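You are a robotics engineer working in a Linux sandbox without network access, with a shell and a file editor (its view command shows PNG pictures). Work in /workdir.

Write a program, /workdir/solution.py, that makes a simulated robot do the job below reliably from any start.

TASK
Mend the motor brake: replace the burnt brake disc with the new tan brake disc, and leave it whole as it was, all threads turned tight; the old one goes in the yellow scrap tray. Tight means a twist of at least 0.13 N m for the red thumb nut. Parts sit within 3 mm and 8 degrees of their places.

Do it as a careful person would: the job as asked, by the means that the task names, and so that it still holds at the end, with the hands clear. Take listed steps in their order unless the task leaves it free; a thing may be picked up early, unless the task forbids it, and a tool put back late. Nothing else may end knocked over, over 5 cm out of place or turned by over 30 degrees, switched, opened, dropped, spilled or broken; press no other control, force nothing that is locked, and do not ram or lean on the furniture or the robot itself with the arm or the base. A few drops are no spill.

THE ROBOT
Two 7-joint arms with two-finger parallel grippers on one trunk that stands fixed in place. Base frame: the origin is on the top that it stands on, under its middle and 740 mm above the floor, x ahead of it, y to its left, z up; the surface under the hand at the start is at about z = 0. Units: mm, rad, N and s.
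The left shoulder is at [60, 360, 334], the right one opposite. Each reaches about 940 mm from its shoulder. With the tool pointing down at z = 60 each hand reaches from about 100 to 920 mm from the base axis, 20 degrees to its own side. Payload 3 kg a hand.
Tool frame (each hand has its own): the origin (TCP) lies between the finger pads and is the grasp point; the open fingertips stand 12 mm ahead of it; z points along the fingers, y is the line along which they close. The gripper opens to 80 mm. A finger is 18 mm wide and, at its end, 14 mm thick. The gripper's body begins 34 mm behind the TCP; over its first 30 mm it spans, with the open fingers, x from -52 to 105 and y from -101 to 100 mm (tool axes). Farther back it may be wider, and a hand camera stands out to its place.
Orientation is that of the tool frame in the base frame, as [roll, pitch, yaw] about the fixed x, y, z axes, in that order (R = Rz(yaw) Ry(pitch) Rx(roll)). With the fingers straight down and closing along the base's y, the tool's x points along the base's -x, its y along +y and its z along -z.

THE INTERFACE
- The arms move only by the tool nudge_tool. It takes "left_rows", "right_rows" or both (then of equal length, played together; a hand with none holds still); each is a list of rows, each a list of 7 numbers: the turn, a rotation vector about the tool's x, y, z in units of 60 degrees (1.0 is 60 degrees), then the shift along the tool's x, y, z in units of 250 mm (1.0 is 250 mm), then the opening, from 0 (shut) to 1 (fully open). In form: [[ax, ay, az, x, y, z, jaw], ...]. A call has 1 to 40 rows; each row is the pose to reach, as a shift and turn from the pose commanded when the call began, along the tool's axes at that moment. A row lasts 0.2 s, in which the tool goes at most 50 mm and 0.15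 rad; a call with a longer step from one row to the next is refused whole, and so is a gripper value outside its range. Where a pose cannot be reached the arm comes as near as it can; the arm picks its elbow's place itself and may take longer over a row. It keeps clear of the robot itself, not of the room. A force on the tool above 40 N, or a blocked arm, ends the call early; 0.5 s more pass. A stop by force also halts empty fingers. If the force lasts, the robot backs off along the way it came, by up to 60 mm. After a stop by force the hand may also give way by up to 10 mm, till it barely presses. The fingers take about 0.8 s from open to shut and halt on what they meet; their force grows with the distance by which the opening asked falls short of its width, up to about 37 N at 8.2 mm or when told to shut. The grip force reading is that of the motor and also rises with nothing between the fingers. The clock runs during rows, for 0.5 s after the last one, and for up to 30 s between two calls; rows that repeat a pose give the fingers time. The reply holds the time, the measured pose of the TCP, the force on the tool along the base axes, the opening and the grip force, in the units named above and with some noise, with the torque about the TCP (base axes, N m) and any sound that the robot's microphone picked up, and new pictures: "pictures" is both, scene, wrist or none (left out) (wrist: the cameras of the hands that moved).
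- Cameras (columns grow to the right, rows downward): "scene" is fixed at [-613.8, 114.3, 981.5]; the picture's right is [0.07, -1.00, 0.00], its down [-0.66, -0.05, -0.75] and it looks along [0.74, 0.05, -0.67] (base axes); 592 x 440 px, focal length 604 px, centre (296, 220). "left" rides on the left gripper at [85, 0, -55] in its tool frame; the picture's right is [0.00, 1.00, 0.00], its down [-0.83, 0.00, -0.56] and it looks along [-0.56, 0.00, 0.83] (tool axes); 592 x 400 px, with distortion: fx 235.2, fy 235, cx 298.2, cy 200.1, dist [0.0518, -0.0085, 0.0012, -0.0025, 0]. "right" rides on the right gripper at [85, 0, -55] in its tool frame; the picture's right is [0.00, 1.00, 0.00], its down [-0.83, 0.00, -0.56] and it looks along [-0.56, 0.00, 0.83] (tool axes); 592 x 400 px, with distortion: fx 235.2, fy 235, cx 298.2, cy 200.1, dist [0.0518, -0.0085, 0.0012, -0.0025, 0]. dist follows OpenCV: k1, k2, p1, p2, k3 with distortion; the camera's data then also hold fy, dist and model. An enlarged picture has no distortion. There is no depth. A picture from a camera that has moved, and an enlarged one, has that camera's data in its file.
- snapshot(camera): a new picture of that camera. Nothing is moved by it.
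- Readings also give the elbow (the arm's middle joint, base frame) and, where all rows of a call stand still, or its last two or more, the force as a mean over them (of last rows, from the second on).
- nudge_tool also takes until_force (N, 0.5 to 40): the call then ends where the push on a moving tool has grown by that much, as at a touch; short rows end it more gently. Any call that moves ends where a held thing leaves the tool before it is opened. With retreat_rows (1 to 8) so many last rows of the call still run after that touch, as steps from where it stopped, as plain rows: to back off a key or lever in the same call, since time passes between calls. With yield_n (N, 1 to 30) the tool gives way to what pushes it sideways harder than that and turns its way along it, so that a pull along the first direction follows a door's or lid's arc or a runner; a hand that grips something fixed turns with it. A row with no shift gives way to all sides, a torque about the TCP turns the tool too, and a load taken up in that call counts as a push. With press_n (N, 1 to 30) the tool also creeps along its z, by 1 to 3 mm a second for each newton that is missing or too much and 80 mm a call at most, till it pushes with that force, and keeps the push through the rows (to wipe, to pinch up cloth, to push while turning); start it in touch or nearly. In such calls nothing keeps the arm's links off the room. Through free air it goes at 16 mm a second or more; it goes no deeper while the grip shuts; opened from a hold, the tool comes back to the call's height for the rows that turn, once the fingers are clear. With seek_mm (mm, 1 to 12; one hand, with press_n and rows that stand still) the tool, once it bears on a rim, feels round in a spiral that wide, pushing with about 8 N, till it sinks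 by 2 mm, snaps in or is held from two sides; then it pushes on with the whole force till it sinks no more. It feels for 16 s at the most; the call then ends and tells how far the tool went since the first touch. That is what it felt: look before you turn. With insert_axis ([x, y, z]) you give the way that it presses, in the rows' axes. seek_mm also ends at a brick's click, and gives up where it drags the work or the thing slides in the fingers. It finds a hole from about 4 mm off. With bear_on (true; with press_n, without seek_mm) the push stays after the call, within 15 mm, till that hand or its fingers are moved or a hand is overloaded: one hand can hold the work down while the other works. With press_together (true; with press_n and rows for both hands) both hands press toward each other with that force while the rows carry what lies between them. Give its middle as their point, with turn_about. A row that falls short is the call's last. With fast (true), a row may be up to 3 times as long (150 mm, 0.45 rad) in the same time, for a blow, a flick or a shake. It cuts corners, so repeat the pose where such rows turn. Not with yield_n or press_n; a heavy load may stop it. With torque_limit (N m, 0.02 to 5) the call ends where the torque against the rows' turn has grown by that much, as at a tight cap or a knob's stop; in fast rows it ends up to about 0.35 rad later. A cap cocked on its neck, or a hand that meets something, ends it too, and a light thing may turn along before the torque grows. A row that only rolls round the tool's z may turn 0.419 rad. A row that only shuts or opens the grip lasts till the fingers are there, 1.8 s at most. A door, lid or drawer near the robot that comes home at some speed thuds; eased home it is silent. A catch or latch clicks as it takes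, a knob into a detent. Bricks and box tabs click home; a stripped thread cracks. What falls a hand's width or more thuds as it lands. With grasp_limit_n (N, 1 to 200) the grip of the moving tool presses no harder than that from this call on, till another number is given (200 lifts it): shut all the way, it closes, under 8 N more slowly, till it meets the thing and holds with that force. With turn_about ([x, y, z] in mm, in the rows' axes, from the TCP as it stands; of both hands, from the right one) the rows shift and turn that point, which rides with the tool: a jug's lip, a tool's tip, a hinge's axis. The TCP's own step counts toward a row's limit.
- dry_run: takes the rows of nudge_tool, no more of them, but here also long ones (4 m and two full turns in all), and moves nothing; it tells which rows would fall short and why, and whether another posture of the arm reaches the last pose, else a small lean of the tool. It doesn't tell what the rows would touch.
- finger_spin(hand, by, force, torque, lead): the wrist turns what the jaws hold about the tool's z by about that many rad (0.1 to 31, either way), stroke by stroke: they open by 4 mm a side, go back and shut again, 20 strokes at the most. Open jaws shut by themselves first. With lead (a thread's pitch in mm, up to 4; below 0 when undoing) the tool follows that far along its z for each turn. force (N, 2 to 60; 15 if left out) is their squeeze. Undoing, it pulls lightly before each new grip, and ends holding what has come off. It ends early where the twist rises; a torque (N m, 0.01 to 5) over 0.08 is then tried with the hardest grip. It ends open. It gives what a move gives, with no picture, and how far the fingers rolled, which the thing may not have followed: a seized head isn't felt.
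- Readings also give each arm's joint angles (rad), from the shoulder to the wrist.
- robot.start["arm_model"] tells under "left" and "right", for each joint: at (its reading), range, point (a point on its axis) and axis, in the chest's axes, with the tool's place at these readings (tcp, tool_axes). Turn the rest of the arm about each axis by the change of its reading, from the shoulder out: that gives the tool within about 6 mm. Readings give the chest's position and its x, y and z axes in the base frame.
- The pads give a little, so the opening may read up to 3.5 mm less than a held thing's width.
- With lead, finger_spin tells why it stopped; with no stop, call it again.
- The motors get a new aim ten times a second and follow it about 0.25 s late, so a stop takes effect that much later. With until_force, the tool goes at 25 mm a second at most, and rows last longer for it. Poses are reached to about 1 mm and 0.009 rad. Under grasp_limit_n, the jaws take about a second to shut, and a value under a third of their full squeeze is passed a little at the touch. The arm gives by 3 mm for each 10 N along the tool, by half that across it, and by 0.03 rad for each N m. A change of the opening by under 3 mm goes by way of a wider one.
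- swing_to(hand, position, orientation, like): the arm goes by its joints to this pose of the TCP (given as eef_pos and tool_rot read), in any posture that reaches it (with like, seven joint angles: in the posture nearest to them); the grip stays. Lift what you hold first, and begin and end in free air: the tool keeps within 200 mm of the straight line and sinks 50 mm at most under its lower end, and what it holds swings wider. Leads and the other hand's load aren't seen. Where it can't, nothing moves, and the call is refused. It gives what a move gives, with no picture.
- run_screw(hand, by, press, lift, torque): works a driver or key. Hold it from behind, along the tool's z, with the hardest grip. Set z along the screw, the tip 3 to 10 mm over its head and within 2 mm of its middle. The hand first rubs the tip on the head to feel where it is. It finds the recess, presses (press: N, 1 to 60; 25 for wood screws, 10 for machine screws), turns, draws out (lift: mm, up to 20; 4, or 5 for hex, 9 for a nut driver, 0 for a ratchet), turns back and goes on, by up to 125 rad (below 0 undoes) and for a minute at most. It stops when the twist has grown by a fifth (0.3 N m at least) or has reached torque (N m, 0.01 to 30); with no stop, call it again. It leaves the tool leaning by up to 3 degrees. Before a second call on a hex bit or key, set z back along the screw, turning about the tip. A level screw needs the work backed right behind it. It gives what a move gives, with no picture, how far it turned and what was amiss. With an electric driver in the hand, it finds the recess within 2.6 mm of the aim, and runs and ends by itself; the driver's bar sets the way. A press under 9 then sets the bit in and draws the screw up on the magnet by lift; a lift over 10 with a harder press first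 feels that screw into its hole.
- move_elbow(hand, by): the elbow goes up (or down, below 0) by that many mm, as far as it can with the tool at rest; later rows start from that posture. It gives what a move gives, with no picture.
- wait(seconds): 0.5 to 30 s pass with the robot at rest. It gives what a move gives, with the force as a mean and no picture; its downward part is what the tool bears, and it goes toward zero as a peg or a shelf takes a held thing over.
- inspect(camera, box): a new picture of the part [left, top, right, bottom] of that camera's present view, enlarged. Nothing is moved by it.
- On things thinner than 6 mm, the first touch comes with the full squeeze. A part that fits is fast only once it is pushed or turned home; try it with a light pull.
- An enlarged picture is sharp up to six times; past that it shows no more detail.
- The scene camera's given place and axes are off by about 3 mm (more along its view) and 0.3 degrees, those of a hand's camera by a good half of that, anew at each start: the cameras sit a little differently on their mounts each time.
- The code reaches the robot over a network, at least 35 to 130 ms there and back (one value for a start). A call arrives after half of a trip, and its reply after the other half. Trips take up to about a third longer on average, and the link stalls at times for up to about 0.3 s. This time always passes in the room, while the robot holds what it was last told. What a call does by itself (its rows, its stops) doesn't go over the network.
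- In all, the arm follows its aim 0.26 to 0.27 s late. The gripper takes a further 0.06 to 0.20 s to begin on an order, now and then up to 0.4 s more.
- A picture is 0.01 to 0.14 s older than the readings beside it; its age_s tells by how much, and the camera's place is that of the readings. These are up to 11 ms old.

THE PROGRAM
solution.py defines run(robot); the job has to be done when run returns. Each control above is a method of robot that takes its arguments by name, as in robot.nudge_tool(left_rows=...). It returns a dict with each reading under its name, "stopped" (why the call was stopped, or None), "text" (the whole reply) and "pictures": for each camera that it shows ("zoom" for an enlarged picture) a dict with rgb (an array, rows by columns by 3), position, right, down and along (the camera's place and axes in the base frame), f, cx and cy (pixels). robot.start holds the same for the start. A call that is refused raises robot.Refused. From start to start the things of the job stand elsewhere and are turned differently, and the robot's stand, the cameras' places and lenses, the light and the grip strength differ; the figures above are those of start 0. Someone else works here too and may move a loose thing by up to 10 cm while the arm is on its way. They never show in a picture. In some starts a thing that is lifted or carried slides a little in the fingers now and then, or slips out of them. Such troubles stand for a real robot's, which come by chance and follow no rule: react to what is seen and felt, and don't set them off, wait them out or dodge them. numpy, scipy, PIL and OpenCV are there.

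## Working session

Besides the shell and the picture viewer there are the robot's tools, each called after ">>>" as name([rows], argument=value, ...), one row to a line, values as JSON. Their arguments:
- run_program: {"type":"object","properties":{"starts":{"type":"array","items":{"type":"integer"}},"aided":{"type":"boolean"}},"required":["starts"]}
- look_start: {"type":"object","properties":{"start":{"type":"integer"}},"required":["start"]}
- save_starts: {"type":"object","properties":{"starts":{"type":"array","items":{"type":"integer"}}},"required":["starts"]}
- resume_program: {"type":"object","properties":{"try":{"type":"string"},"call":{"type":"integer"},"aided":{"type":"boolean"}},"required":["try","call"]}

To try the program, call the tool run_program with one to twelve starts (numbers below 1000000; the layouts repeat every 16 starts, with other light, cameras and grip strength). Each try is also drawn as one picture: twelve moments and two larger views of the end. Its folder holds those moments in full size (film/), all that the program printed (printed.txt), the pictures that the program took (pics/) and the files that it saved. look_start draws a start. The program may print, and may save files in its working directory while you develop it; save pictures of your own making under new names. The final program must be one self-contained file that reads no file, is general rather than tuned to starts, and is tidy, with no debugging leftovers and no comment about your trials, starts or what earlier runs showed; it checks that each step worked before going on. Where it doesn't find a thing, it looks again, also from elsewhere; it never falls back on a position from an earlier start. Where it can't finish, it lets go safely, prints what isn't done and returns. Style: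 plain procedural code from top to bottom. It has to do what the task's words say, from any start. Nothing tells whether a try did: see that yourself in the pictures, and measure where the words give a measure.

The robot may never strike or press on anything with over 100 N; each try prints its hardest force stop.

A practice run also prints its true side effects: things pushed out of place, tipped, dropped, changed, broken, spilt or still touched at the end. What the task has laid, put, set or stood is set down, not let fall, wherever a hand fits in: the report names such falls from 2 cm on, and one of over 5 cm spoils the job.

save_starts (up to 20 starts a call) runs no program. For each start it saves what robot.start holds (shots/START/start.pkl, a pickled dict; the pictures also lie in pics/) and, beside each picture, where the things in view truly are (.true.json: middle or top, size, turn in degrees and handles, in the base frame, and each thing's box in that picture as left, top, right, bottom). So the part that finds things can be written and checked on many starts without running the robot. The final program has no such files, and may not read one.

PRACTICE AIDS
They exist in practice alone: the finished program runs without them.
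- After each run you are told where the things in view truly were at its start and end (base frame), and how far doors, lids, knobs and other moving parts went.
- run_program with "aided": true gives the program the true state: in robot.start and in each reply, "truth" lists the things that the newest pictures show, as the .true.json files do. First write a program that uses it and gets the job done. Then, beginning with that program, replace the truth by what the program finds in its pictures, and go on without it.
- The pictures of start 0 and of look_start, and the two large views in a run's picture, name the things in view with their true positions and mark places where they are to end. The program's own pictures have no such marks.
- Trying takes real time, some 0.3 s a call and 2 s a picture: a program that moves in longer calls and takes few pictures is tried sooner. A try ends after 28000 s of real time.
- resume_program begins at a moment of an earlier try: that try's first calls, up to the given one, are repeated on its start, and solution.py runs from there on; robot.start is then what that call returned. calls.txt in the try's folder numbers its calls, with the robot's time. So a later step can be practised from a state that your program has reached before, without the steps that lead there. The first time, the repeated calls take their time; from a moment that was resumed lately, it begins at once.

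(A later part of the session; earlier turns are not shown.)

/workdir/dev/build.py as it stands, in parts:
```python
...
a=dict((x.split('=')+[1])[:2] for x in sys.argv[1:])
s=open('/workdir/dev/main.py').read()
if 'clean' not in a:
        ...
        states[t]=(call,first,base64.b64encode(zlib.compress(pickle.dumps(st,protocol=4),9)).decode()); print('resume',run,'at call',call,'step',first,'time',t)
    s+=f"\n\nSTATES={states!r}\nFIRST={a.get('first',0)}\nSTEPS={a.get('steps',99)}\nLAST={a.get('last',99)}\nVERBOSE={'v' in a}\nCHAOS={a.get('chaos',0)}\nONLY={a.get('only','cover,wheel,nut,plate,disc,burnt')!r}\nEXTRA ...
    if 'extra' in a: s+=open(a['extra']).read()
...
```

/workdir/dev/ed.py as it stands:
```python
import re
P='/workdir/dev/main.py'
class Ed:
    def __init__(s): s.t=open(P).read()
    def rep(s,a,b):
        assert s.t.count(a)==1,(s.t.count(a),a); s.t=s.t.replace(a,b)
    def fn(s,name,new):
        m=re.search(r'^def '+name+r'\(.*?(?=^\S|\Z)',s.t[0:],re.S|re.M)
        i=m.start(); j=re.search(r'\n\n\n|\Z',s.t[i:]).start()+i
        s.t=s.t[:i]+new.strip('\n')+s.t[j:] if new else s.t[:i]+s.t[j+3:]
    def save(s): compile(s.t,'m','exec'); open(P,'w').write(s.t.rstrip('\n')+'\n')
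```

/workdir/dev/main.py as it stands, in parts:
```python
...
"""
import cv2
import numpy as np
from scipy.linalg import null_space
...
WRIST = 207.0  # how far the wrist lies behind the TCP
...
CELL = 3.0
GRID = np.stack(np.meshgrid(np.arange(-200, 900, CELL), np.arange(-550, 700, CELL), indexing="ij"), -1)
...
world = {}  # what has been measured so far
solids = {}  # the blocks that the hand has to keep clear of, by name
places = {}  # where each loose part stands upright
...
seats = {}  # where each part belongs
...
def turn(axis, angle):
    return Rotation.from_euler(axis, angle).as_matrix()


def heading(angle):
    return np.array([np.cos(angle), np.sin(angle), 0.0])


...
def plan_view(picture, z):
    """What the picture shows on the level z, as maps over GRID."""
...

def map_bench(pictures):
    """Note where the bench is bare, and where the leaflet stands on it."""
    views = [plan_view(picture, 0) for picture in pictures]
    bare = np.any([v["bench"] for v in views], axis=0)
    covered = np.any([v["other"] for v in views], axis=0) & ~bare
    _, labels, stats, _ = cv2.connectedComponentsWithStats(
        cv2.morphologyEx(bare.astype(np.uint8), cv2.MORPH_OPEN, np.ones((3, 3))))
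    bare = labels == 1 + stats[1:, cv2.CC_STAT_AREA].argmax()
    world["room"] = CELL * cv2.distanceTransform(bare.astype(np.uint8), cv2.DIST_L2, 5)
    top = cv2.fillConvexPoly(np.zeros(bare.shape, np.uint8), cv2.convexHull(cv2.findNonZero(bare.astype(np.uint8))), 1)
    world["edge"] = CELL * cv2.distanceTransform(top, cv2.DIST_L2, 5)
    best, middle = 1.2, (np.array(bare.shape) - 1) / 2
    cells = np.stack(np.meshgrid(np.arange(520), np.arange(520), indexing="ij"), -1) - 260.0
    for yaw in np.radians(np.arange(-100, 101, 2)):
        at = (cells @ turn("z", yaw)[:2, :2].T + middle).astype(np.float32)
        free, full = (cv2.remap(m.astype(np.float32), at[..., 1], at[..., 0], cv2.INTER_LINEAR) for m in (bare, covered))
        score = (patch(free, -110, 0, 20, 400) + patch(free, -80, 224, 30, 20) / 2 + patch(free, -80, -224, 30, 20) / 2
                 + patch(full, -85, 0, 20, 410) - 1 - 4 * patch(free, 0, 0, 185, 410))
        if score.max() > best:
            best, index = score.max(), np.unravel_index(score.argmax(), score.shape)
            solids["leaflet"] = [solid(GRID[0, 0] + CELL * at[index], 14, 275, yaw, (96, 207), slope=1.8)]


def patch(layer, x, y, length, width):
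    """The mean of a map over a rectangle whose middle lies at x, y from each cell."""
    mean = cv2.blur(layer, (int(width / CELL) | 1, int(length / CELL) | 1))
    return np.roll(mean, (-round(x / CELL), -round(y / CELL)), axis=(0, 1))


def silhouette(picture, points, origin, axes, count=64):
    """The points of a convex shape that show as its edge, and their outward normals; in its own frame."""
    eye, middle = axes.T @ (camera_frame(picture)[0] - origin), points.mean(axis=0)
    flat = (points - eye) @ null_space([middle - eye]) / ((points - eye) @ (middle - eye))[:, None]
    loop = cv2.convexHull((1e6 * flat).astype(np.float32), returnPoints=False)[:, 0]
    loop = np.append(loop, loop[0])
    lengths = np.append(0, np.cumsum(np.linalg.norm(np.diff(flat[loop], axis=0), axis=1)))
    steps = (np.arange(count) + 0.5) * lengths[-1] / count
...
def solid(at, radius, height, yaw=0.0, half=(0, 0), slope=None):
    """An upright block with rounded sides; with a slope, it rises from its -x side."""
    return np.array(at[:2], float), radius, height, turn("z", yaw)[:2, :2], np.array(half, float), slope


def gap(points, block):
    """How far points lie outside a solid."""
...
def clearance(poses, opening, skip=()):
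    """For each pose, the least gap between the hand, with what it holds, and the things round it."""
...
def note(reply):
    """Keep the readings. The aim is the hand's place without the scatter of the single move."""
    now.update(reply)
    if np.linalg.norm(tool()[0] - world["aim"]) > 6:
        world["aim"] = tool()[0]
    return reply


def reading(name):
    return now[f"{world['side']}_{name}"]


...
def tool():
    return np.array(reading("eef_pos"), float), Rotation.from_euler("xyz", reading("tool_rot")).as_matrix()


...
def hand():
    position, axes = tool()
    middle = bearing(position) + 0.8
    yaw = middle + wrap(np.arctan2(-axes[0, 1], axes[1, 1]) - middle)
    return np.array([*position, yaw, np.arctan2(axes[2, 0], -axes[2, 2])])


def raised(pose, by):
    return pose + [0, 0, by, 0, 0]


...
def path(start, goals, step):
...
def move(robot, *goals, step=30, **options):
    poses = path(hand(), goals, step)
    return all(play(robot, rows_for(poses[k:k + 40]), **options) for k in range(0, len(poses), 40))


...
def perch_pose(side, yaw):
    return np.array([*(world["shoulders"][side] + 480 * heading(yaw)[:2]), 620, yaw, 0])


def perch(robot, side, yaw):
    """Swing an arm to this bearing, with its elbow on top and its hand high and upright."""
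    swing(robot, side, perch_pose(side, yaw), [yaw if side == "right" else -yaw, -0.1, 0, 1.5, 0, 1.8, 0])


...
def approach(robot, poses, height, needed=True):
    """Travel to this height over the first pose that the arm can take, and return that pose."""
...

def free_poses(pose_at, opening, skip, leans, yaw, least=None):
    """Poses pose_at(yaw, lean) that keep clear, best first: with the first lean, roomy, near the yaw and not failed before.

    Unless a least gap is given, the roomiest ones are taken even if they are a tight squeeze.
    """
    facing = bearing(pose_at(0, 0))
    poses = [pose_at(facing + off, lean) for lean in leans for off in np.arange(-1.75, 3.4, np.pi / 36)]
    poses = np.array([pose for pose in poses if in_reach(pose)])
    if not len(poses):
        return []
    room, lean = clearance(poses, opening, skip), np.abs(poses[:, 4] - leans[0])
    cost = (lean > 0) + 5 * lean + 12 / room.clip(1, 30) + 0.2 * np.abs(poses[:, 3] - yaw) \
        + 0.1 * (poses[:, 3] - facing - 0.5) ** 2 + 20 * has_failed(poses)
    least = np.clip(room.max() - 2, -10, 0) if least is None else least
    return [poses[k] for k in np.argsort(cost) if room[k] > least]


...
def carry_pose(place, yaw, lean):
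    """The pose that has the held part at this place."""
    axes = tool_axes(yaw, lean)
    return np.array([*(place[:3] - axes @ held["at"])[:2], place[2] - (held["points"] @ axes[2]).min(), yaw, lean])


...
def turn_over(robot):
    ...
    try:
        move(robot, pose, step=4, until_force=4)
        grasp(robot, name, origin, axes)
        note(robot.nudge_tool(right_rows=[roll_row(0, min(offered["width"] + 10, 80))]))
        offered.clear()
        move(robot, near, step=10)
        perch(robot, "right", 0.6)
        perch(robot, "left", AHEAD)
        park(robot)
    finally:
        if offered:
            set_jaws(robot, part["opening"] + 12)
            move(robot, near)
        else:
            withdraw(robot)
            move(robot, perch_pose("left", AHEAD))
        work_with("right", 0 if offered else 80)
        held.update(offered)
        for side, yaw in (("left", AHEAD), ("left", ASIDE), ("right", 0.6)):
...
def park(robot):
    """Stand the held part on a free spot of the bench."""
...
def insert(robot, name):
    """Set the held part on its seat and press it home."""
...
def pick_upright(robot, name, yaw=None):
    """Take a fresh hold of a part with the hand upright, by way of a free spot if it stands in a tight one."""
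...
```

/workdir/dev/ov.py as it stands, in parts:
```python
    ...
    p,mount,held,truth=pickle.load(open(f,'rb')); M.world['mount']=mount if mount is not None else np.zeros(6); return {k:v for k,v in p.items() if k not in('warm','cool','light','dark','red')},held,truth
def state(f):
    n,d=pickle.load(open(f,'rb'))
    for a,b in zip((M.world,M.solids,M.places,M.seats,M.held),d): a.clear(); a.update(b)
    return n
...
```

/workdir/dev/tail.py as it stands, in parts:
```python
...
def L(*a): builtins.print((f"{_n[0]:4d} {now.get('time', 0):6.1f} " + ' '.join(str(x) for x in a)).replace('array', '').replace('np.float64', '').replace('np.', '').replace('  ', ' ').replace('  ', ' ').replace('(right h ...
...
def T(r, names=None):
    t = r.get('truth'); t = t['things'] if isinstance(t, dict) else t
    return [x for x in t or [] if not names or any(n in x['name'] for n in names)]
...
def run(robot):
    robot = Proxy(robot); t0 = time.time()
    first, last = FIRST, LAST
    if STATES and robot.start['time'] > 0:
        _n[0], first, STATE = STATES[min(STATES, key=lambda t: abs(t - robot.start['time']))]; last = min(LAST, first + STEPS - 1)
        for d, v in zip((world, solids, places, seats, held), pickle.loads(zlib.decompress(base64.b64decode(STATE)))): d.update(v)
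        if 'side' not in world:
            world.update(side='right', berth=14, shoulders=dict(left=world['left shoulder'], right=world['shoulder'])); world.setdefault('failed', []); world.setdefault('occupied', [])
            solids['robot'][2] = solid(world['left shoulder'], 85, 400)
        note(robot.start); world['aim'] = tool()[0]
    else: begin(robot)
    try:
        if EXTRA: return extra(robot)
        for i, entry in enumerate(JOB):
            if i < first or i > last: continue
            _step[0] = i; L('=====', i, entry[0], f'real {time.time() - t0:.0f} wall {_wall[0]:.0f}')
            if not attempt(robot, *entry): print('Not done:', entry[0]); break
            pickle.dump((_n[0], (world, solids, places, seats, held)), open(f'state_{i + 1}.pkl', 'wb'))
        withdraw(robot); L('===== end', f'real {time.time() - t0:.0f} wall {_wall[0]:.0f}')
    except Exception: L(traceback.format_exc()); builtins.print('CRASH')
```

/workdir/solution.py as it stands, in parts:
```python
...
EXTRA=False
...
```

View /workdir/pics/m.png

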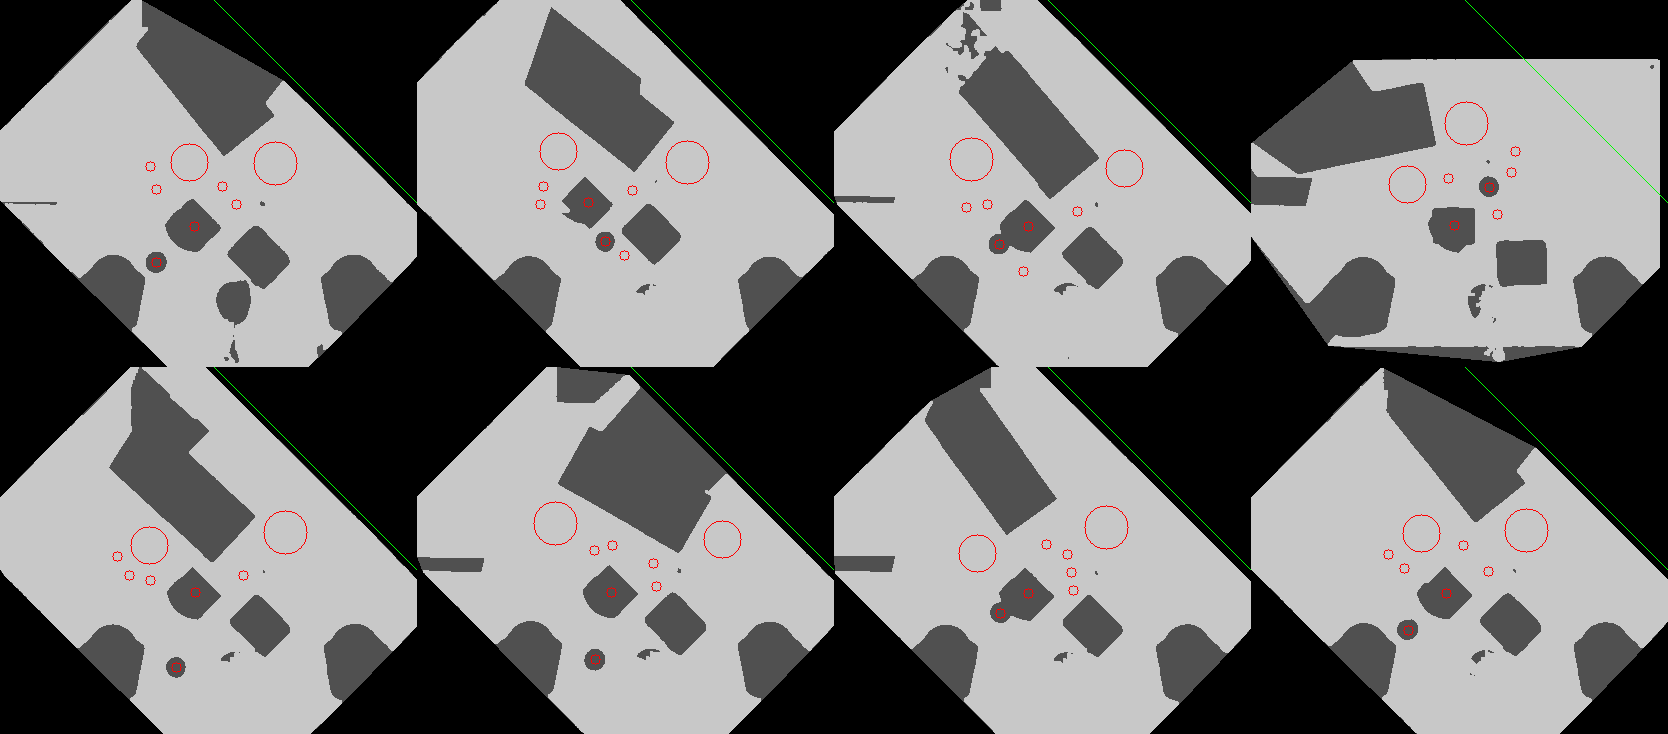

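```bash
cd /workdir; cat > /tmp/e.py <<'EOF'
import sys; sys.path.insert(0,'/workdir/dev')
from ed import Ed
e=Ed()
e.fn('map_bench','''
def map_bench(pictures):
    """Note where the bench is bare, where the wall rises behind it, and where the leaflet stands."""
    views = [plan_view(picture, 0) for picture in pictures]
    bare = np.any([v["bench"] for v in views], axis=0)
    covered = np.any([v["other"] for v in views], axis=0) & ~bare
    _, labels, stats, _ = cv2.connectedComponentsWithStats(
        cv2.morphologyEx(bare.astype(np.uint8), cv2.MORPH_OPEN, np.ones((3, 3))))
    bare = (labels == 1 + stats[1:, cv2.CC_STAT_AREA].argmax()).astype(np.uint8)
    top = cv2.fillConvexPoly(np.zeros_like(bare), cv2.convexHull(cv2.findNonZero(bare)), 1)
    world["room"], world["edge"] = (CELL * cv2.distanceTransform(area, cv2.DIST_L2, 5) for area in (bare, top))
    solids["wall"] = [wall_behind(GRID[top > 0])]
    solids["leaflet"] = find_leaflet(bare, covered)


def wall_behind(cells):
    """A block that begins at the nearest of the bench's far edges."""
    ahead = np.array([450, 0])
    distance, yaw = min((((cells - ahead) @ heading(yaw)[:2]).max(), yaw) for yaw in np.radians(np.arange(-80, 81)))
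    return solid(ahead + (distance + 500) * heading(yaw)[:2], 500, 2000, yaw, (0, 2000))


def find_leaflet(bare, covered):
    """The leaflet's block, from its straight front edge with bare bench before it and beside it."""
    best, middle, blocks = 1.2, (np.array(bare.shape) - 1) / 2, []
    cells = np.stack(np.meshgrid(np.arange(520), np.arange(520), indexing="ij"), -1) - 260.0
    for yaw in np.radians(np.arange(-100, 101, 2)):
        at = (cells @ turn("z", yaw)[:2, :2].T + middle).astype(np.float32)
        free, full = (cv2.remap(m.astype(np.float32), at[..., 1], at[..., 0], cv2.INTER_LINEAR) for m in (bare, covered))
        score = (patch(free, -110, 0, 20, 400) + patch(free, -80, 224, 30, 20) / 2 + patch(free, -80, -224, 30, 20) / 2
                 + patch(full, -85, 0, 20, 410) - 1 - 4 * patch(free, 0, 0, 185, 410))
        if score.max() > best:
            best, index = score.max(), np.unravel_index(score.argmax(), score.shape)
            blocks = [solid(GRID[0, 0] + CELL * at[index], 14, 275, yaw, (96, 207), slope=1.8)]
    return blocks
''')
e.rep('''def free_poses(pose_at''','''def straighten(robot):
    """Swing the right arm back into its usual posture if its shoulder or its wrist has flipped over."""
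    flipped = np.abs(reading("joint angles"))[[2, 4]].max() > 1.6
    if flipped and approach(robot, [perch_pose("right", 0.8)], 0, needed=False) is not None:
        with contextlib.suppress(robot.Refused):
            perch(robot, "right", 0.8)


def free_poses(pose_at''')
e.rep('''                park(robot)
            step(robot''','''                park(robot)
            straighten(robot)
            step(robot''')
e.rep('import cv2\n','import contextlib\n\nimport cv2\n')
e.save()
EOF
python3 /tmp/e.py
python3 - <<'EOF'
s=open('/workdir/dev/tail.py').read()
s=s.replace("        note(robot.start); world['aim'] = tool()[0]\n","        solids['wall'] = [wall_behind(GRID[world['edge'] > 0])]\n        note(robot.start); world['aim'] = tool()[0]\n")
s=s.replace("if EXTRA: return extra(robot)","if EXTRA and extra(robot): return")
open('/workdir/dev/tail.py','w').write(s)
EOF
cat > dev/x_leaf.py <<'EOF'

def extra(robot):
    if abs(robot.start['time'] - 682.9) > 1: return False
    pick_upright(robot, 'plate')
    _m = move
    def mv(robot, *goals, step=30, **o):
        if step != 40: return _m(robot, *goals, step=step, **o)
        for g in goals:
            _m(robot, g, step=step, **o); r = robot.snapshot(camera='scene')
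            L('leg', hand(), np.round(reading('joint angles'), 2), reading('elbow'), [x['centre'] for x in T(r, ['leaflet'])], clearance([hand()], 45))
        return True
    globals()['move'] = mv
    seat = seats['plate']
    approach(robot, [carry_pose(seat, 1.05, 0)], 135 - seat[2])
    return True
EOF
python3 dev/build.py at=038_start83:424,038_start92:s12,038_start99:s12 steps=2 extra=dev/x_leaf.py
```

```text
resume 038_start83 at call 424 step 12 time 682.9
resume 038_start92 at call 488 step 12 time 607.4
resume 038_start99 at call 361 step 12 time 631.0
218414
```

>>> resume_program(try="038_start83", call=424, aided=true)

```text
start 83: the program ran to its end; ended at 719 s after 66 calls; force stops 0; side effects: brk plate is still touched; picture: runs/039_start83/film.png
truly, at the start (base frame, mm): tan brake disc middle [167.0, 204.0, 10.0], turned 75.0 degrees; brake cover middle [223.0, 117.0, 112.0], turned -135.0 degrees; brk scrap top [131.0, -74.0, 4.0], turned -135.0 degrees; leaflet middle [523.0, 116.0, 133.0], turned -139.0 degrees
truly, at the end (base frame, mm): tan brake disc middle [223.0, 117.0, 88.0], turned 45.0 degrees; pressure plate middle [230.0, 108.0, 143.0], turned -135.0 degrees; red thumb nut middle [286.0, 242.0, 7.0], turned 106.0 degrees; red thumb nut middle [277.0, 305.0, 7.0], turned -59.0 degrees; red thumb nut middle [331.0, -118.0, 7.0], turned 144.0 degrees; code wheel middle [269.0, -28.0, 9.0], turned -113.0 degrees; brake cover middle [422.0, 288.0, 40.0], turned -136.0 degrees; burnt brake disc middle [129.0, -75.0, 14.0], turned -89.0 degrees; brk scrap top [131.0, -74.0, 4.0], turned -135.0 degrees; yellow scrap tray middle [131.0, -74.0, 15.0], turned -135.0 degrees; wing nut middle [285.0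, -87.0, 10.0], turned -147.0 degrees; leaflet middle [530.0, 122.0, 133.0], turned -139.0 degrees
```

>>> resume_program(try="038_start92", call=488, aided=true)

```text
start 92: the program ran to its end; ended at 777 s after 77 calls; force stops 0; side effects: none; picture: runs/040_start92/film.png
truly, at the start (base frame, mm): tan brake disc middle [4.0, 173.0, 10.0], turned 74.0 degrees; brake cover middle [223.0, 117.0, 112.0], turned -135.0 degrees; brk scrap top [131.0, -74.0, 4.0], turned -135.0 degrees; leaflet middle [524.0, 154.0, 133.0], turned -133.0 degrees
truly, at the end (base frame, mm): tan brake disc middle [223.0, 117.0, 88.0], turned -134.0 degrees; pressure plate middle [231.0, 109.0, 95.0], turned -135.0 degrees; red thumb nut middle [257.0, 82.0, 98.0], turned 163.0 degrees; red thumb nut middle [277.0, 314.0, 7.0], turned -61.0 degrees; red thumb nut middle [331.0, 349.0, 7.0], turned -118.0 degrees; code wheel middle [276.0, -19.0, 9.0], turned -104.0 degrees; brake cover middle [404.0, -156.0, 40.0], turned -145.0 degrees; burnt brake disc middle [131.0, -72.0, 14.0], turned -89.0 degrees; brk scrap top [131.0, -74.0, 4.0], turned -135.0 degrees; yellow scrap tray middle [131.0, -74.0, 15.0], turned -135.0 degrees; leaflet middle [524.0, 154.0, 133.0], turned -133.0 degrees
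```

>>> resume_program(try="038_start99", call=361, aided=true)

```text
start 99: the program ran to its end; ended at 896 s after 153 calls; force stops 0; side effects: none; picture: runs/041_start99/film.png
truly, at the start (base frame, mm): tan brake disc middle [167.0, 204.0, 10.0], turned 75.0 degrees; brake cover middle [223.0, 117.0, 112.0], turned -135.0 degrees; brk scrap top [131.0, -74.0, 4.0], turned -135.0 degrees; leaflet middle [523.0, 116.0, 133.0], turned -139.0 degrees
truly, at the end (base frame, mm): tan brake disc middle [223.0, 117.0, 88.0], turned 135.0 degrees; pressure plate middle [211.0, 114.0, 95.0], turned 105.0 degrees; red thumb nut middle [257.0, 82.0, 98.0], turned 142.0 degrees; red thumb nut middle [276.0, 304.0, 7.0], turned -63.0 degrees; red thumb nut middle [88.0, 135.0, 7.0], turned 91.0 degrees; code wheel middle [258.0, -28.0, 9.0], turned -112.0 degrees; brake cover middle [421.0, 290.0, 40.0], turned -135.0 degrees; burnt brake disc middle [127.0, -75.0, 14.0], turned -90.0 degrees; brk scrap top [131.0, -74.0, 4.0], turned -135.0 degrees; wing nut middle [285.0, -87.0, 10.0], turned -147.0 degrees; leaflet middle [523.0, 129.0, 133.0], turned -141.0 degrees; yellow scrap tray middle [131.0, -74.0, 15.0], turned -135.0 degrees
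```

```bash
cd /workdir; grep -E "leg|elbow" runs/039_start83/log.txt | cut -c1-200; echo; cut -c1-200 runs/040_start92/log.txt | head -14; echo; grep -v -E " > r |turn_against|comes_off" runs/041_start99/log.txt | cut -c1-200 | head -50
```

```text
 433 692.4 leg [ 421.5 -181.8 47.9  1.15 -0. ] [ 1.32 0.39 -0.69 2.62 0.87 0.32 -1.32] [157.6, -201.6, 599.8] [[530.0, 122.0, 133.0]] [10.16]
 435 693.4 leg [ 421.9 -180.5 75.6  1.15 -0. ] [ 1.45 0.3 -0.85 2.66 0.68 0.35 -1.18] [139.2, -222.4, 621.2] [[530.0, 122.0, 133.0]] [8.95]
 437 694.2 leg [ 422.6 -181.1 102.  1.15 -0. ] [ 1.61 0.19 -1.06 2.7 0.46 0.39 -1.02] [128.1, -259.0, 636.5] [[530.0, 122.0, 133.0]] [8.89]
 439 695.3 leg [ 421.6 -181.1 129.1  1.15 -0. ] [ 1.86 -0.04 -1.42 2.72 -0.08 0.44 -0.64] [141.1, -340.3, 648.7] [[530.0, 122.0, 133.0]] [10.01]
 441 696.2 leg [ 422.1 -181.1 156.  1.16 0. ] [ 1.6 -0.22 -1.21 2.7 -0.39 0.56 -0.42] [138.5, -398.5, 647.6] [[530.0, 122.0, 133.0]] [16.31]
 443 697.0 leg [ 422.2 -181. 183.7  1.15 0. ] [ 1.49 -0.32 -1.09 2.68 -0.48 0.67 -0.35] [127.8, -430.3, 646.9] [[530.0, 122.0, 133.0]] [16.28]
 445 697.9 leg [ 421. -181.3 210.  1.15 0. ] [ 1.44 -0.42 -1.02 2.66 -0.52 0.78 -0.3 ] [121.1, -459.7, 638.0] [[530.0, 122.0, 133.0]] [16.72]
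 447 698.7 leg [ 420.9 -181.3 237.2  1.16 -0.01] [ 1.4 -0.49 -0.96 2.64 -0.52 0.87 -0.3 ] [110.7, -478.8, 634.5] [[530.0, 122.0, 133.0]] [16.55]
 449 699.6 leg [ 421.4 -181.3 264.  1.15 0. ] [ 1.36 -0.54 -0.9 2.6 -0.52 0.96 -0.29] [97.5, -485.3, 634.2] [[530.0, 122.0, 133.0]] [16.67]
 451 700.4 leg [ 422.1 -180.6 291.  1.15 0. ] [ 1.37 -0.59 -0.87 2.56 -0.52 1.05 -0.28] [96.7, -502.4, 626.9] [[530.0, 122.0, 133.0]] [15.92]
 452 700.4 elbow [96.7, -502.4, 626.9] -> [52.7, -435.7, 649.8] tcp [-0.1 0.2 0.8]
 454 702.7 leg [ 421.5 -180.9 320.3  1.16 -0.01] [ 0.95 -0.48 -0.46 2.54 -0.23 1.05 -0.51] [42.7, -446.9, 648.2] [[530.0, 122.0, 133.0]] [26.05]
 456 703.5 leg [ 405.9 -156.2 319.9  1.14 0. ] [ 0.97 -0.47 -0.41 2.54 -0.22 1.05 -0.43] [45.0, -440.9, 650.4] [[530.0, 122.0, 133.0]] [25.17]
 458 704.5 leg [ 389.1 -130.9 320.1  1.14 0. ] [ 0.99 -0.46 -0.36 2.55 -0.18 1.04 -0.38] [46.3, -436.3, 649.3] [[530.0, 122.0, 133.0]] [25.6]
 460 705.3 leg [ 371.9 -105.9 319.6  1.13 -0. ] [ 1.02 -0.45 -0.32 2.55 -0.16 1.03 -0.32] [43.9, -431.0, 651.9] [[530.0, 122.0, 133.0]] [25.11]
 462 706.1 leg [355.4 -81.4 318.6 1.12 0. ] [ 1.04 -0.43 -0.27 2.53 -0.13 1.03 -0.25] [45.8, -425.2, 653.5] [[530.0, 122.0, 133.0]] [24.]
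 464 707.0 leg [338.2 -56. 319.7 1.11 0. ] [ 1.06 -0.41 -0.22 2.52 -0.1 1.03 -0.19] [51.8, -415.7, 657.1] [[530.0, 122.0, 133.0]] [25.13]
 466 708.0 leg [321.6 -31.5 319.4 1.11 0. ] [ 1.09 -0.38 -0.18 2.5 -0.08 1.02 -0.15] [54.2, -402.1, 655.9] [[530.0, 122.0, 133.0]] [26.2]
 468 708.8 leg [305.3 -7.3 319.2 1.09 -0. ] [ 1.11 -0.35 -0.14 2.47 -0.06 1.01 -0.08] [56.8, -391.3, 659.4] [[530.0, 122.0, 133.0]] [50.29]
 470 709.7 leg [288.9 18.5 320.2 1.08 0. ] [ 1.13 -0.3 -0.1 2.43 -0.04 1.02 -0.03] [63.1, -378.9, 660.8] [[530.0, 122.0, 133.0]] [77.12]
 472 710.5 leg [271.8 42.2 319.8 1.08 -0. ] [ 1.15 -0.26 -0.06 2.4 -0.02 1.01 0.02] [66.6, -363.9, 660.1] [[530.0, 122.0, 133.0]] [90.33]
 474 711.4 leg [255. 67.2 319.5 1.06 0. ] [ 1.17 -0.22 -0.03 2.35 -0. 1.01 0.08] [67.4, -348.5, 661.3] [[530.0, 122.0, 133.0]] [116.07]
 476 712.2 leg [237.8 92.3 319.1 1.05 0. ] [ 1.19 -0.17 0.01 2.3 -0. 1.02 0.15] [68.2, -329.3, 656.5] [[530.0, 122.0, 133.0]] [137.28]
 478 713.2 leg [221.4 117.4 320.4 1.05 -0. ] [ 1.2 -0.12 0.04 2.24 0.01 1.02 0.18] [71.7, -315.7, 657.5] [[530.0, 122.0, 133.0]] [107.54]
 480 714.1 leg [221.8 116.1 291.3 1.05 0. ] [ 1.2 -0.09 0.05 2.28 -0. 0.95 0.2 ] [73.6, -306.4, 655.8] [[530.0, 122.0, 133.0]] [108.49]
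 482 714.9 leg [221.9 117.2 265.  1.05 -0. ] [ 1.19 -0.05 0.05 2.31 0.01 0.87 0.18] [82.4, -293.4, 654.5] [[530.0, 122.0, 133.0]] [107.94]
 484 715.9 leg [221.7 117.2 237.1 1.05 0. ] [ 1.19 -0. 0.06 2.34 0. 0.81 0.2 ] [86.9, -280.7, 649.0] [[530.0, 122.0, 133.0]] [95.43]
 486 716.8 leg [221.7 116.3 209.7 1.05 -0. ] [ 1.18 0.04 0.06 2.37 -0.01 0.73 0.2 ] [91.5, -269.1, 645.1] [[530.0, 122.0, 133.0]] [68.09]
 488 717.6 leg [221.3 117.2 181.4 1.05 -0. ] [ 1.18 0.1 0.06 2.38 -0.01 0.66 0.2 ] [98.4, -251.8, 638.7] [[530.0, 122.0, 133.0]] [39.71]
 490 718.6 leg [221.9 116.2 154.3 1.05 0. ] [ 1.17 0.16 0.07 2.39 -0.01 0.6 0.2 ] [105.3, -236.0, 630.4] [[530.0, 122.0, 133.0]] [12.72]

 488 607.4 ===== 12 refit the pressure plate real 0 wall 1000000000
 493 612.3 elbow [155.7, -412.5, 642.0] -> [99.0, -384.3, 657.1] tcp [-0.1 0.2 -0.2]
 494 615.4 approach (([394.42, -15.67, 620. , 0.8 , 0. ]), 'q', ([-1.5, 0.2, 2.4, 1.5, -0.1, 1.8, 0.1]), '')
 495 620.1 swing ('right', [394.3, -15.7, 619.9], ([ 0.7, -0.1, 0.1, 1.5, 0. , 1.8, -0. ]), [81.8, -332.0, 661.1], None)
 502 629.6 approach (([366.49, 250.82, 19. , 1.8 , 0. ]), 'q', ([ 1. , 0.8, 0.2, 1.6, -0.2, 0.8, -0.6]), '')
 503 629.6 fit_outline [366.09 250.36 0. ] [ 0.  0. -88.15] 0.97
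 505 635.0 grasp ('plate', ([ 0.35, 0. , 19.8 ]), (-0.0), 45.3, 40.2, [-0.7, 0.1, 0.1])
 509 639.5 approach (([222.07, 116.65, 105.92, 2.55, 0. ]), 'q', ([ 0.8, 0.2, 0.4, 2.4, -0.1, 0.6, -1.2]), ('HELD', 'plate', ([ 8.9, -8.6, 0.1]), 0, 45.3))
 511 641.1 > r 16 {'until_force': 4} stopped in row 15 touch was asked; the commanded pose now li [222.4, 117.1, 106.3] F [-0.6, 0.2, -3.6] T -0.01 [] w 45.3
 511 644.7 feel_in [ 0.33 0.45 0.38 0. -0. ]
 516 650.4 > r 25 {'until_force': 3} stopped in row 23 touch was asked; the commanded pose now li [222.5, 116.1, 103.3] F [-0.1, -1.0, 1.1] T -0.01 [] w 56.0
 517 656.5 feel_height ('plate', (0.3))
 517 656.5 ===== 13 refit nut 1 real 39 wall 195
 520 660.9 approach (([259.41, 251.65, 14.5 , 2.04, 0. ]), 'q', ([ 1. , 0.7, 0.3, 1.8, -0.3, 0.7, -0.6]), '')

 361 631.0 ===== 12 refit the pressure plate real 0 wall 1000000000
 369 642.1 approach (([ 403.48, -181.67, 19. , 2.22, 0. ]), 'q', ([ 0.7, 0.1, -0.2, 2.8, 0.1, 0.3, -1.8]), '')
 370 642.1 fit_outline [ 403.28 -178.43 0. ] [0. 0. 8.34] 0.11
 371 643.5 approach (None, 'q', ([ 0.7, 0.1, -0.2, 2.8, 0.1, 0.3, -1.8]), '')
 375 647.8 approach (([ 396.94, -240.48, 195.25, 1.46, -0.2 ]), 'q', ([ 0.5, -0.4, -0.3, 2.9, 0.2, 0.5, -1.3]), '')
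 378 648.8 approach (([ 396.94, -240.48, 195.25, 1.46, -0.2 ]), 'q', ([ 0.5, -0.4, -0.3, 2.9, 0.2, 0.5, -1.3]), '')
 379 648.8 EXAM plate [ 403. -182. 8.] 25 2 -> None true [] 4s
 381 653.6 approach (None, 'q', ([ 0.5, -0.4, -0.3, 2.9, 0.2, 0.5, -1.3]), '')
 384 656.6 approach (([ 436.99, -193.57, 195.25, 0.83, -0.2 ]), 'q', ([ 0.4, -0.2, -0. , 2.8, 0.2, 0.4, -0.6]), '')
 387 658.1 approach (([ 433.33, -189.94, 195.25, 0.75, -0.2 ]), 'q', ([ 0.4, -0.2, 0. , 2.8, 0.2, 0.4, -0.5]), '')
 388 658.1 EXAM plate [ 477. -150. 8.] 25 2 -> (([ 476.1, -149.4, 10.8]), 0) true [([486.0, -158.0, 9.0], 0)] 3s
 392 666.2 approach (([ 475.72, -150.78, 20.8 , 1.34, -0.24]), 'q', ([ 0.5, 0.3, 0. , 2.5, 0.8, 0.2, -1.6]), '')
 393 667.4 approach (None, 'q', ([ 0.5, 0.3, 0. , 2.5, 0.8, 0.2, -1.6]), '')
 395 669.6 approach (([ 436.29, -193.21, 195.25, 0.83, -0.2 ]), 'q', ([ 0.5, -0.2, -0.1, 2.8, 0.2, 0.4, -0.6]), '')
 398 671.2 approach (([ 429.29, -185.64, 195.25, 0.66, -0.2 ]), 'q', ([ 0.4, -0.2, 0. , 2.8, 0.1, 0.4, -0.3]), '')
 399 671.2 EXAM plate [ 476. -149. 8.] 25 2 -> (([ 475.9, -149.4, 10.9]), 0) true [([486.0, -158.0, 9.0], 0)] 3s
 403 678.2 approach (([ 475.58, -150.77, 20.8 , 1.34, -0.24]), 'q', ([ 0.5, 0.3, 0. , 2.5, 0.8, 0.2, -1.6]), '')
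 404 679.5 !! refit the pressure plate: the hand met something over the plate
 406 683.1 approach (None, 'q', ([ 0.5, -0.2, -0.1, 2.5, 0.3, 0.7, -1.1]), '')
 408 685.3 approach (([ 436.16, -193.2 , 195.25, 0.83, -0.2 ]), 'q', ([ 0.4, -0.2, 0. , 2.8, 0.2, 0.4, -0.6]), '')
 411 686.9 approach (([ 429.15, -185.64, 195.25, 0.66, -0.2 ]), 'q', ([ 0.3, -0.2, 0.1, 2.8, 0.2, 0.4, -0.4]), '')
 412 686.9 EXAM plate [ 476. -149. 8.] 25 2 -> (([ 476.4, -148.6, 9.4]), 1) true [([486.0, -158.0, 9.0], 0)] 3s
 418 698.6 approach (([ 477.2 , -149.48, 20.42, 2.21, -0.18]), 'q', ([ 0.6, 0.3, -0.1, 2.5, 0.5, 0.5, -2.2]), '')
 419 699.8 approach (None, 'q', ([ 0.6, 0.3, -0.1, 2.5, 0.5, 0.5, -2.2]), '')
 423 704.5 approach (([ 436.85, -192.47, 195.25, 0.83, -0.2 ]), 'q', ([ 0.5, -0.2, -0.1, 2.8, 0.1, 0.4, -0.6]), '')
 426 705.9 approach (([ 433.18, -188.84, 195.25, 0.75, -0.2 ]), 'q', ([ 0.5, -0.2, -0.1, 2.8, 0.1, 0.4, -0.4]), '')
 427 705.9 EXAM plate [ 477. -149. 8.] 25 2 -> (([ 475.9, -149.7, 11. ]), 0) true [([486.0, -158.0, 9.0], 0)] 3s
 433 717.0 approach (([ 476.51, -150.57, 20.42, 2.21, -0.18]), 'q', ([ 0.8, 0.3, -0.3, 2.5, 0.6, 0.5, -2.2]), '')
 435 722.4 grasp ('plate', ([ 2.77, 0. , 19.52]), (-0.18), 45.5, 45.2, [0.9, 0.4, 0.1])
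 439 729.4 approach (([ 403.17, -181.81, 19.7 , 1.78, -0.18]), 'q', ([ 0.8, 0.2, -0.2, 2.7, 0.9, 0.3, -2.1]), ('HELD', 'plate', ([ 2.9, -11.4, 0.4]), 0, 45.5))
 441 733.1 lower (True_, (0.09907735858533684))
 446 739.6 approach (([ 403.67, -180.38, 19. , 1.44, 0. ]), 'q', ([ 0.7, 0.1, -0.2, 2.8, 0.1, 0.3, -1. ]), '')
 447 739.6 fit_outline [ 402.59 -179.77 0. ] [ 0. 0. 43.85] 1.0
 449 745.2 grasp ('plate', ([ 0.37, -0. , 18.4 ]), (0.0), 45.2, 44.9, [0.1, 0.2, 0.0])
 456 755.6 approach (([222.21, 116.72, 104.63, -0.11, 0. ]), 'q', ([ 0.8, 0.2, 0.5, 2.4, -0.1, 0.6, 1.5]), ('HELD', 'plate', ([-11.6, -3.6, 0.3]), 0, 45.2))
 458 760.9 feel_in [ 1.09 -0.52 -0.13 0. 0. ]
 464 772.0 feel_height ('plate', (0.4))
 464 772.0 ===== 13 refit nut 1 real 157 wall 253
 467 776.6 approach (([287.28, 242.62, 14.5 , 0.33, 0. ]), 'q', ([ 0.8, 0.7, 0.4, 1.8, -0.4, 0.7, 1.1]), '')
 468 776.6 fit_outline [286.24 242.75 0. ] [ -0. -0. -164.1] 0.98
 470 781.4 grasp ('nut 1', ([ 0.88, 0. , 14.3 ]), (-0.0), 18.7, 45.3, [0.3, -0.3, -0.7])
 475 787.5 approach (([256.43, 83.07, 111.52, 1.76, 0. ]), 'q', ([ 0.3, 0.2, 0.8, 2.4, -0.3, 0.6, -0.4]), ('HELD', 'nut 1', ([-0.1, 0.5, 0.3]), 0, 18.7))
 477 791.2 feel_in [ 0.87 -0.77 0.08 -0. -0. ]
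 513 894.4 feel_height ('nut 1', (0.4))
 514 896.0 ===== end real 261 wall 249
```

```bash
cd /workdir; cat dev/plan.py; ls runs | awk -F_ '{print $1}' | uniq -c | tail -12; sed -n 1,40p dev/fk.py
```

```text
"""offline parking plan for each layout"""
import sys,glob; sys.path.insert(0,'/workdir/dev')
from ov import *
from scipy.spatial.transform import Rotation as R
def sethand(p): M.now.update({'right_eef_pos':p[:3],'right_tool_rot':R.from_matrix(M.tool_axes(*p[3:])).as_euler('xyz'),'right_grip_width':30}); M.world['aim']=p[:3]
def hold(name,place,lean=0,yaw=1.3):
    k=M.kind_of(name); pose=M.grip_pose(k,place,yaw,lean); sethand(pose); at=(place[:3]-pose[:3])@M.tool()[1]
    M.held.update(name=name,at=at,lean=lean,yaw=0,width=M.PARTS[k]['width'],askew=False,points=at+M.part_points(k)@M.tool_axes(0,lean)); M.places.pop(name,None)
def one(d):
    state(d+'/state_4.pkl'); out=[d[5:]]
    for name in ['cover','wheel',*M.NUTS,'plate','disc']:
        if name not in M.places: continue
        hold(name,M.places[name] if name!='cover' else M.seats['cover'],0.18*(name=='disc'))
        p=next(M.parking_poses(name),None)
        if p is None: out.append(name+' NONE'); M.held.clear(); continue
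        sethand(p); M.places[name]=M.held_place()*[1,1,0,1]; M.held.clear(); out.append(f"{name} {M.places[name][:2].round().astype(int)}")
    return ' '.join(out)
if __name__=='__main__':
    from multiprocessing import Pool
    ds=[d for d in sorted(glob.glob('runs/033_start*'))+[f'runs/032_start{k}' for k in (8,12,13)]]
    for r in Pool(2).map(one,ds): print(r)
      1 030
      6 031
     12 032
     12 033
     12 034
      1 035
      1 036
     12 037
     12 038
      1 039
      1 040
      1 041
import sys,glob; sys.path.insert(0,'/workdir/dev')
from ov import *
from scipy.spatial.transform import Rotation as R
from scipy.optimize import least_squares
d=pickle.load(open(sorted(glob.glob('/workdir/shots/*/start.pkl'))[0],'rb'))
def fk(side,q):
    m=d['arm_model'][side]; Rm=np.eye(3); t=np.zeros(3); pts=[]
    for a,p,dq in zip(np.array(m['axis']),np.array(m['point']),np.array(q)-m['at']):
        pts.append(Rm@p+t+[0,0,334]); r=R.from_rotvec(a/np.linalg.norm(a)*dq).as_matrix(); t=t+Rm@(p-r@p); Rm=Rm@r
    return Rm@np.array(m['tcp'])+t+[0,0,334], Rm@np.array(m['tool_axes']).T, pts
def ik(side,pose,q0):
    def f(q):
        p,a,_=fk(side,q); return np.r_[p-pose[:3],200*R.from_matrix(a.T@M.tool_axes(*pose[3:])).as_rotvec(),20*q[2]]
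    r=least_squares(f,q0); return r.x,r.cost
if __name__=='__main__':
    print(fk('right',d['right_joint angles'])[:2],d['right_eef_pos'])
    for side,pose,up in(('right',[420,90,480,np.pi/2,-np.pi/2],[.9,0,0,1.6,0,1.5,-.6]),('right',[486,90,480,np.pi/2,-np.pi/2],[.9,0,0,1.6,0,1.5,-.6]),('right',[354,90,480,np.pi/2,-np.pi/2],[.9,0,0,1.6,0,1.5,-.6]),('left',[420,280,480,-np.pi/2,-np.pi/2],[-.2,0,0,1.6,0,1.5,0]),('left',[420,110,480,-np.pi/2,-np.pi/2],[-.2,0,0,1.6,0,1.5,0])):
        for q5 in(-1.5,1.5):
            q0=np.array(up); q0[4]=q5; q,c=ik(side,np.array(pose),q0); print(side,pose[:3],q,round(c,1),fk(side,q)[2][3].round())
```

```bash
cd /workdir; grep -n "def state" -A8 dev/ov.py; python3 - <<'EOF'
s=open('/workdir/dev/ov.py').read()
i=s.index('def state'); j=s.index('\ndef ',i+5)
s=s[:j]+'''
_state=state
def state(f):
    r=_state(f); w=M.world
    if 'side' not in w:
        w.update(side='right', berth=14, shoulders=dict(left=w['left shoulder'], right=w['shoulder'])); w.setdefault('failed', []); w.setdefault('occupied', [])
        M.solids['robot'][2] = M.solid(w['left shoulder'], 85, 400)
    M.solids['wall']=[M.wall_behind(M.GRID[w['edge']>0])]
    return r'''+s[j:]
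open('/workdir/dev/ov.py','w').write(s)
s=open('/workdir/dev/plan.py').read()
s=s.replace('''out.append(f"{name} {M.places[name][:2].round().astype(int)}")''','''out.append(f"{name[-5:]} {M.places[name][:2].round().astype(int)}{M.gap(np.array([*M.places[name][:2],230]),M.solids['leaflet'][0]):.0f}")''')
s=s.replace("out=[d[5:]]","out=[str(int(d.split('start')[1])%16)]")
s=s.replace("ds=[d for d in sorted(glob.glob('runs/033_start*'))+[f'runs/032_start{k}' for k in (8,12,13)]]","ds=sorted({int(d.split('start')[1])%16:d for d in sorted(glob.glob('runs/03[2348]_start*')) if glob.glob(d+'/state_4.pkl')}.items()); ds=[d for k,d in ds]")
open('/workdir/dev/plan.py','w').write(s)
EOF
time python3 dev/plan.py
```

```text
8:def state(f):
9-    n,d=pickle.load(open(f,'rb'))
10-    for a,b in zip((M.world,M.solids,M.places,M.seats,M.held),d): a.clear(); a.update(b)
11-    return n
12-def overlay(p,outline=(),origin=None,axes=None,k=2,span=0.9):
13-    im=cv2.resize(p['rgb'],None,fx=k,fy=k,interpolation=cv2.INTER_CUBIC)
14-    for c in outline:
15-        pts=origin+M.silhouette(p,c[0],origin,axes)[0]@axes.T; px=M.project(p,pts)
16-        _,e,ac,sh=M.find_edges(p,c,origin,axes,span)
0 cover [ 376 -181]86 wheel [403  26]162 nut 1 [322  44]227 nut 2 [403 269]299 nut 3 [169 116]369 plate [484 179]194 disc [349 332]370
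1 cover [ 412 -127]106 wheel [367  53]157 nut 1 [286 -10]160 nut 2 [295 242]324 nut 3 [349 278]317 plate [403 179]221 disc [529 188]156
2 cover [ 412 -109]97 wheel [331  53]140 nut 1 [340 323]279 nut 2 [286 332]321 nut 3 [133  80]291 plate [448 278]180 disc [ 97 143]350
3 cover [ 403 -190]85 wheel [259 -28]76 nut 1 [466 251]144 nut 2 [385 179]142 nut 3 [421 215]146 plate [331 278]238 disc [439 323]208
4 cover [ 430 -100]111 wheel [232  44]269 nut 1 [358  62]207 nut 2 [421 242]287 nut 3 [304  26]215 plate [475 134]185 disc [385 314]355
5 cover [529  53]95 wheel [367 107]188 nut 1 [259 -37]307 nut 2 [385 -82]230 nut 3 [448 -91]227 plate [349 233]181 disc [ 412 -163]303
6 cover [ 421 -136]95 wheel [448 161]166 nut 1 [376  71]143 nut 2 [457 242]217 nut 3 [358 314]320 plate [241   8]172 disc [529 206]154
7 cover [493 -46]122 wheel [340  44]217 nut 1 [403  98]198 nut 2 [403 269]282 nut 3 [169 116]376 plate [484 188]183 disc [349 332]351
8 cover [ 403 -154]244 wheel [448 197]159 nut 1 [313  53]174 nut 2 [403 269]231 nut 3 [358 314]287 plate [430  53]80 disc [484 278]188
9 cover [547 188]193 wheel [349  26]211 nut 1 [277 -10]232 nut 2 [412  71]201 nut 3 [331 -46]177 plate [340 269]369 disc [430   8]150
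10 cover [556 215]185 wheel [376 143]244 nut 1 [340  35]195 nut 2 [286 -10]197 nut 3 [394  71]187 plate [340 269]347 disc [457  98]167
11 cover [ 376 -154]93 wheel [376  89]158 nut 1 [313   8]136 nut 2 [421 152]177 nut 3 [457 206]195 plate [349 260]291 disc [538 206]152
12 cover [ 403 -154]93 wheel [277 -19]79 nut 1 [259 251]248 nut 2 [277 314]274 nut 3 [331 350]259 plate [367 251]178 disc [ 88 134]291
13 cover [ 430 -100]116 wheel [430 251]279 nut 1 [340  53]254 nut 2 [367 305]350 nut 3 [394  62]218 plate [484 134]185 disc [295 341]421
14 cover [ 385 -226]87 wheel [313 -10]156 nut 1 [367 116]170 nut 2 [421 152]145 nut 3 [241 -19]206 plate [358 251]236 disc [475 269]155
15 cover [394 305]187 wheel [259 -19]221 nut 1 [367 -91]177 nut 2 [322 -55]192 nut 3 [430 -82]127 plate [394  26]86 disc [511 -64]81
real	0m28.332s
user	0m54.675s
sys	0m0.495s
```

```bash
cd /workdir; cat > /tmp/e.py <<'EOF'
import sys; sys.path.insert(0,'/workdir/dev')
from ed import Ed
e=Ed()
e.rep('''    margins += [(distance(point) - radius, 70, 80) for point in world["occupied"]]
''','''    margins += [(distance(point) - radius, 70, 80) for point in world["occupied"]]
    margins += [(gap(np.dstack([cells, 0 * reach + WRIST]), block) + tall, 105, 160) for block in solids["leaflet"]]
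''')
e.save()
EOF
python3 /tmp/e.py; python3 dev/plan.py
```

```text
0 cover [ 376 -190]93 wheel [403  26]162 nut 1 [322  44]227 nut 2 [403 269]299 nut 3 [169 116]369 plate [484 179]194 disc [349 332]370
1 cover [ 412 -127]106 wheel [367  71]169 nut 1 [286 -10]160 nut 2 [295 242]324 nut 3 [340 296]334 plate [394 197]238 disc [520 179]155
2 cover [ 403 -118]110 wheel [331 332]290 nut 1 [322  53]146 nut 2 [133  80]291 nut 3 [ 97 134]345 plate [448 278]180 disc [250 332]346
3 cover [ 394 -190]88 wheel [475 269]151 nut 1 [385 179]142 nut 2 [421 224]152 nut 3 [340 179]167 plate [331 287]244 disc [ 88 134]278
4 cover [ 430 -100]111 wheel [232  44]269 nut 1 [358  62]207 nut 2 [421 242]287 nut 3 [304  26]215 plate [475 134]185 disc [385 314]355
5 cover [529  35]113 wheel [376 107]181 nut 1 [259 -37]307 nut 2 [385 -82]230 nut 3 [322 -91]265 plate [349 233]181 disc [ 421 -154]293
6 cover [ 403 -136]109 wheel [448 170]173 nut 1 [340  62]156 nut 2 [457 242]217 nut 3 [358 314]320 plate [241   8]172 disc [529 215]160
7 cover [493 -46]122 wheel [340  44]217 nut 1 [403  98]198 nut 2 [403 269]282 nut 3 [169 116]376 plate [484 188]183 disc [349 332]351
8 cover [457 -73]148 wheel [340  44]155 nut 1 [367 305]276 nut 2 [421 152]147 nut 3 [394  98]129 plate [466 251]182 disc [313 359]342
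9 cover [547 188]193 wheel [349  26]211 nut 1 [277 -10]232 nut 2 [412  71]201 nut 3 [331 -46]177 plate [340 269]369 disc [430   8]150
10 cover [556 215]185 wheel [376 143]244 nut 1 [340  35]195 nut 2 [286 -10]197 nut 3 [394  71]187 plate [340 269]347 disc [457  98]167
11 cover [ 376 -154]93 wheel [376 107]171 nut 1 [331  44]151 nut 2 [430 161]179 nut 3 [295  -1]140 plate [358 251]279 disc [502 197]165
12 cover [ 394 -154]99 wheel [304 359]282 nut 1 [259 251]248 nut 2 [232 -19]108 nut 3 [ 97 143]290 plate [367 251]178 disc [457 314]157
13 cover [ 421 -109]119 wheel [430 251]279 nut 1 [340  53]254 nut 2 [367 305]350 nut 3 [493 215]215 plate [466 107]185 disc [295 341]421
14 cover [ 385 -226]87 wheel [376 125]167 nut 1 [286 -10]176 nut 2 [331   8]150 nut 3 [439 179]143 plate [349 260]246 disc [466 260]158
15 cover [448 -91]124 wheel [286 -19]200 nut 1 [331  35]131 nut 2 [223 -19]251 nut 3 [448 287]147 plate [340 260]183 disc [304 377]284
```

```bash
cd /workdir; cat > /tmp/e.py <<'EOF'
import sys; sys.path.insert(0,'/workdir/dev')
from ed import Ed
e=Ed()
e.rep('''    move(robot, raised(pose, -5), step=1.3, until_force=3)
''','''    if move(robot, raised(pose, 7), step=3, until_force=3):
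        move(robot, raised(pose, -5), step=0.7, until_force=3)
''')
e.save()
EOF
python3 /tmp/e.py; python3 dev/build.py chaos=0.16
```

```text
75713
```

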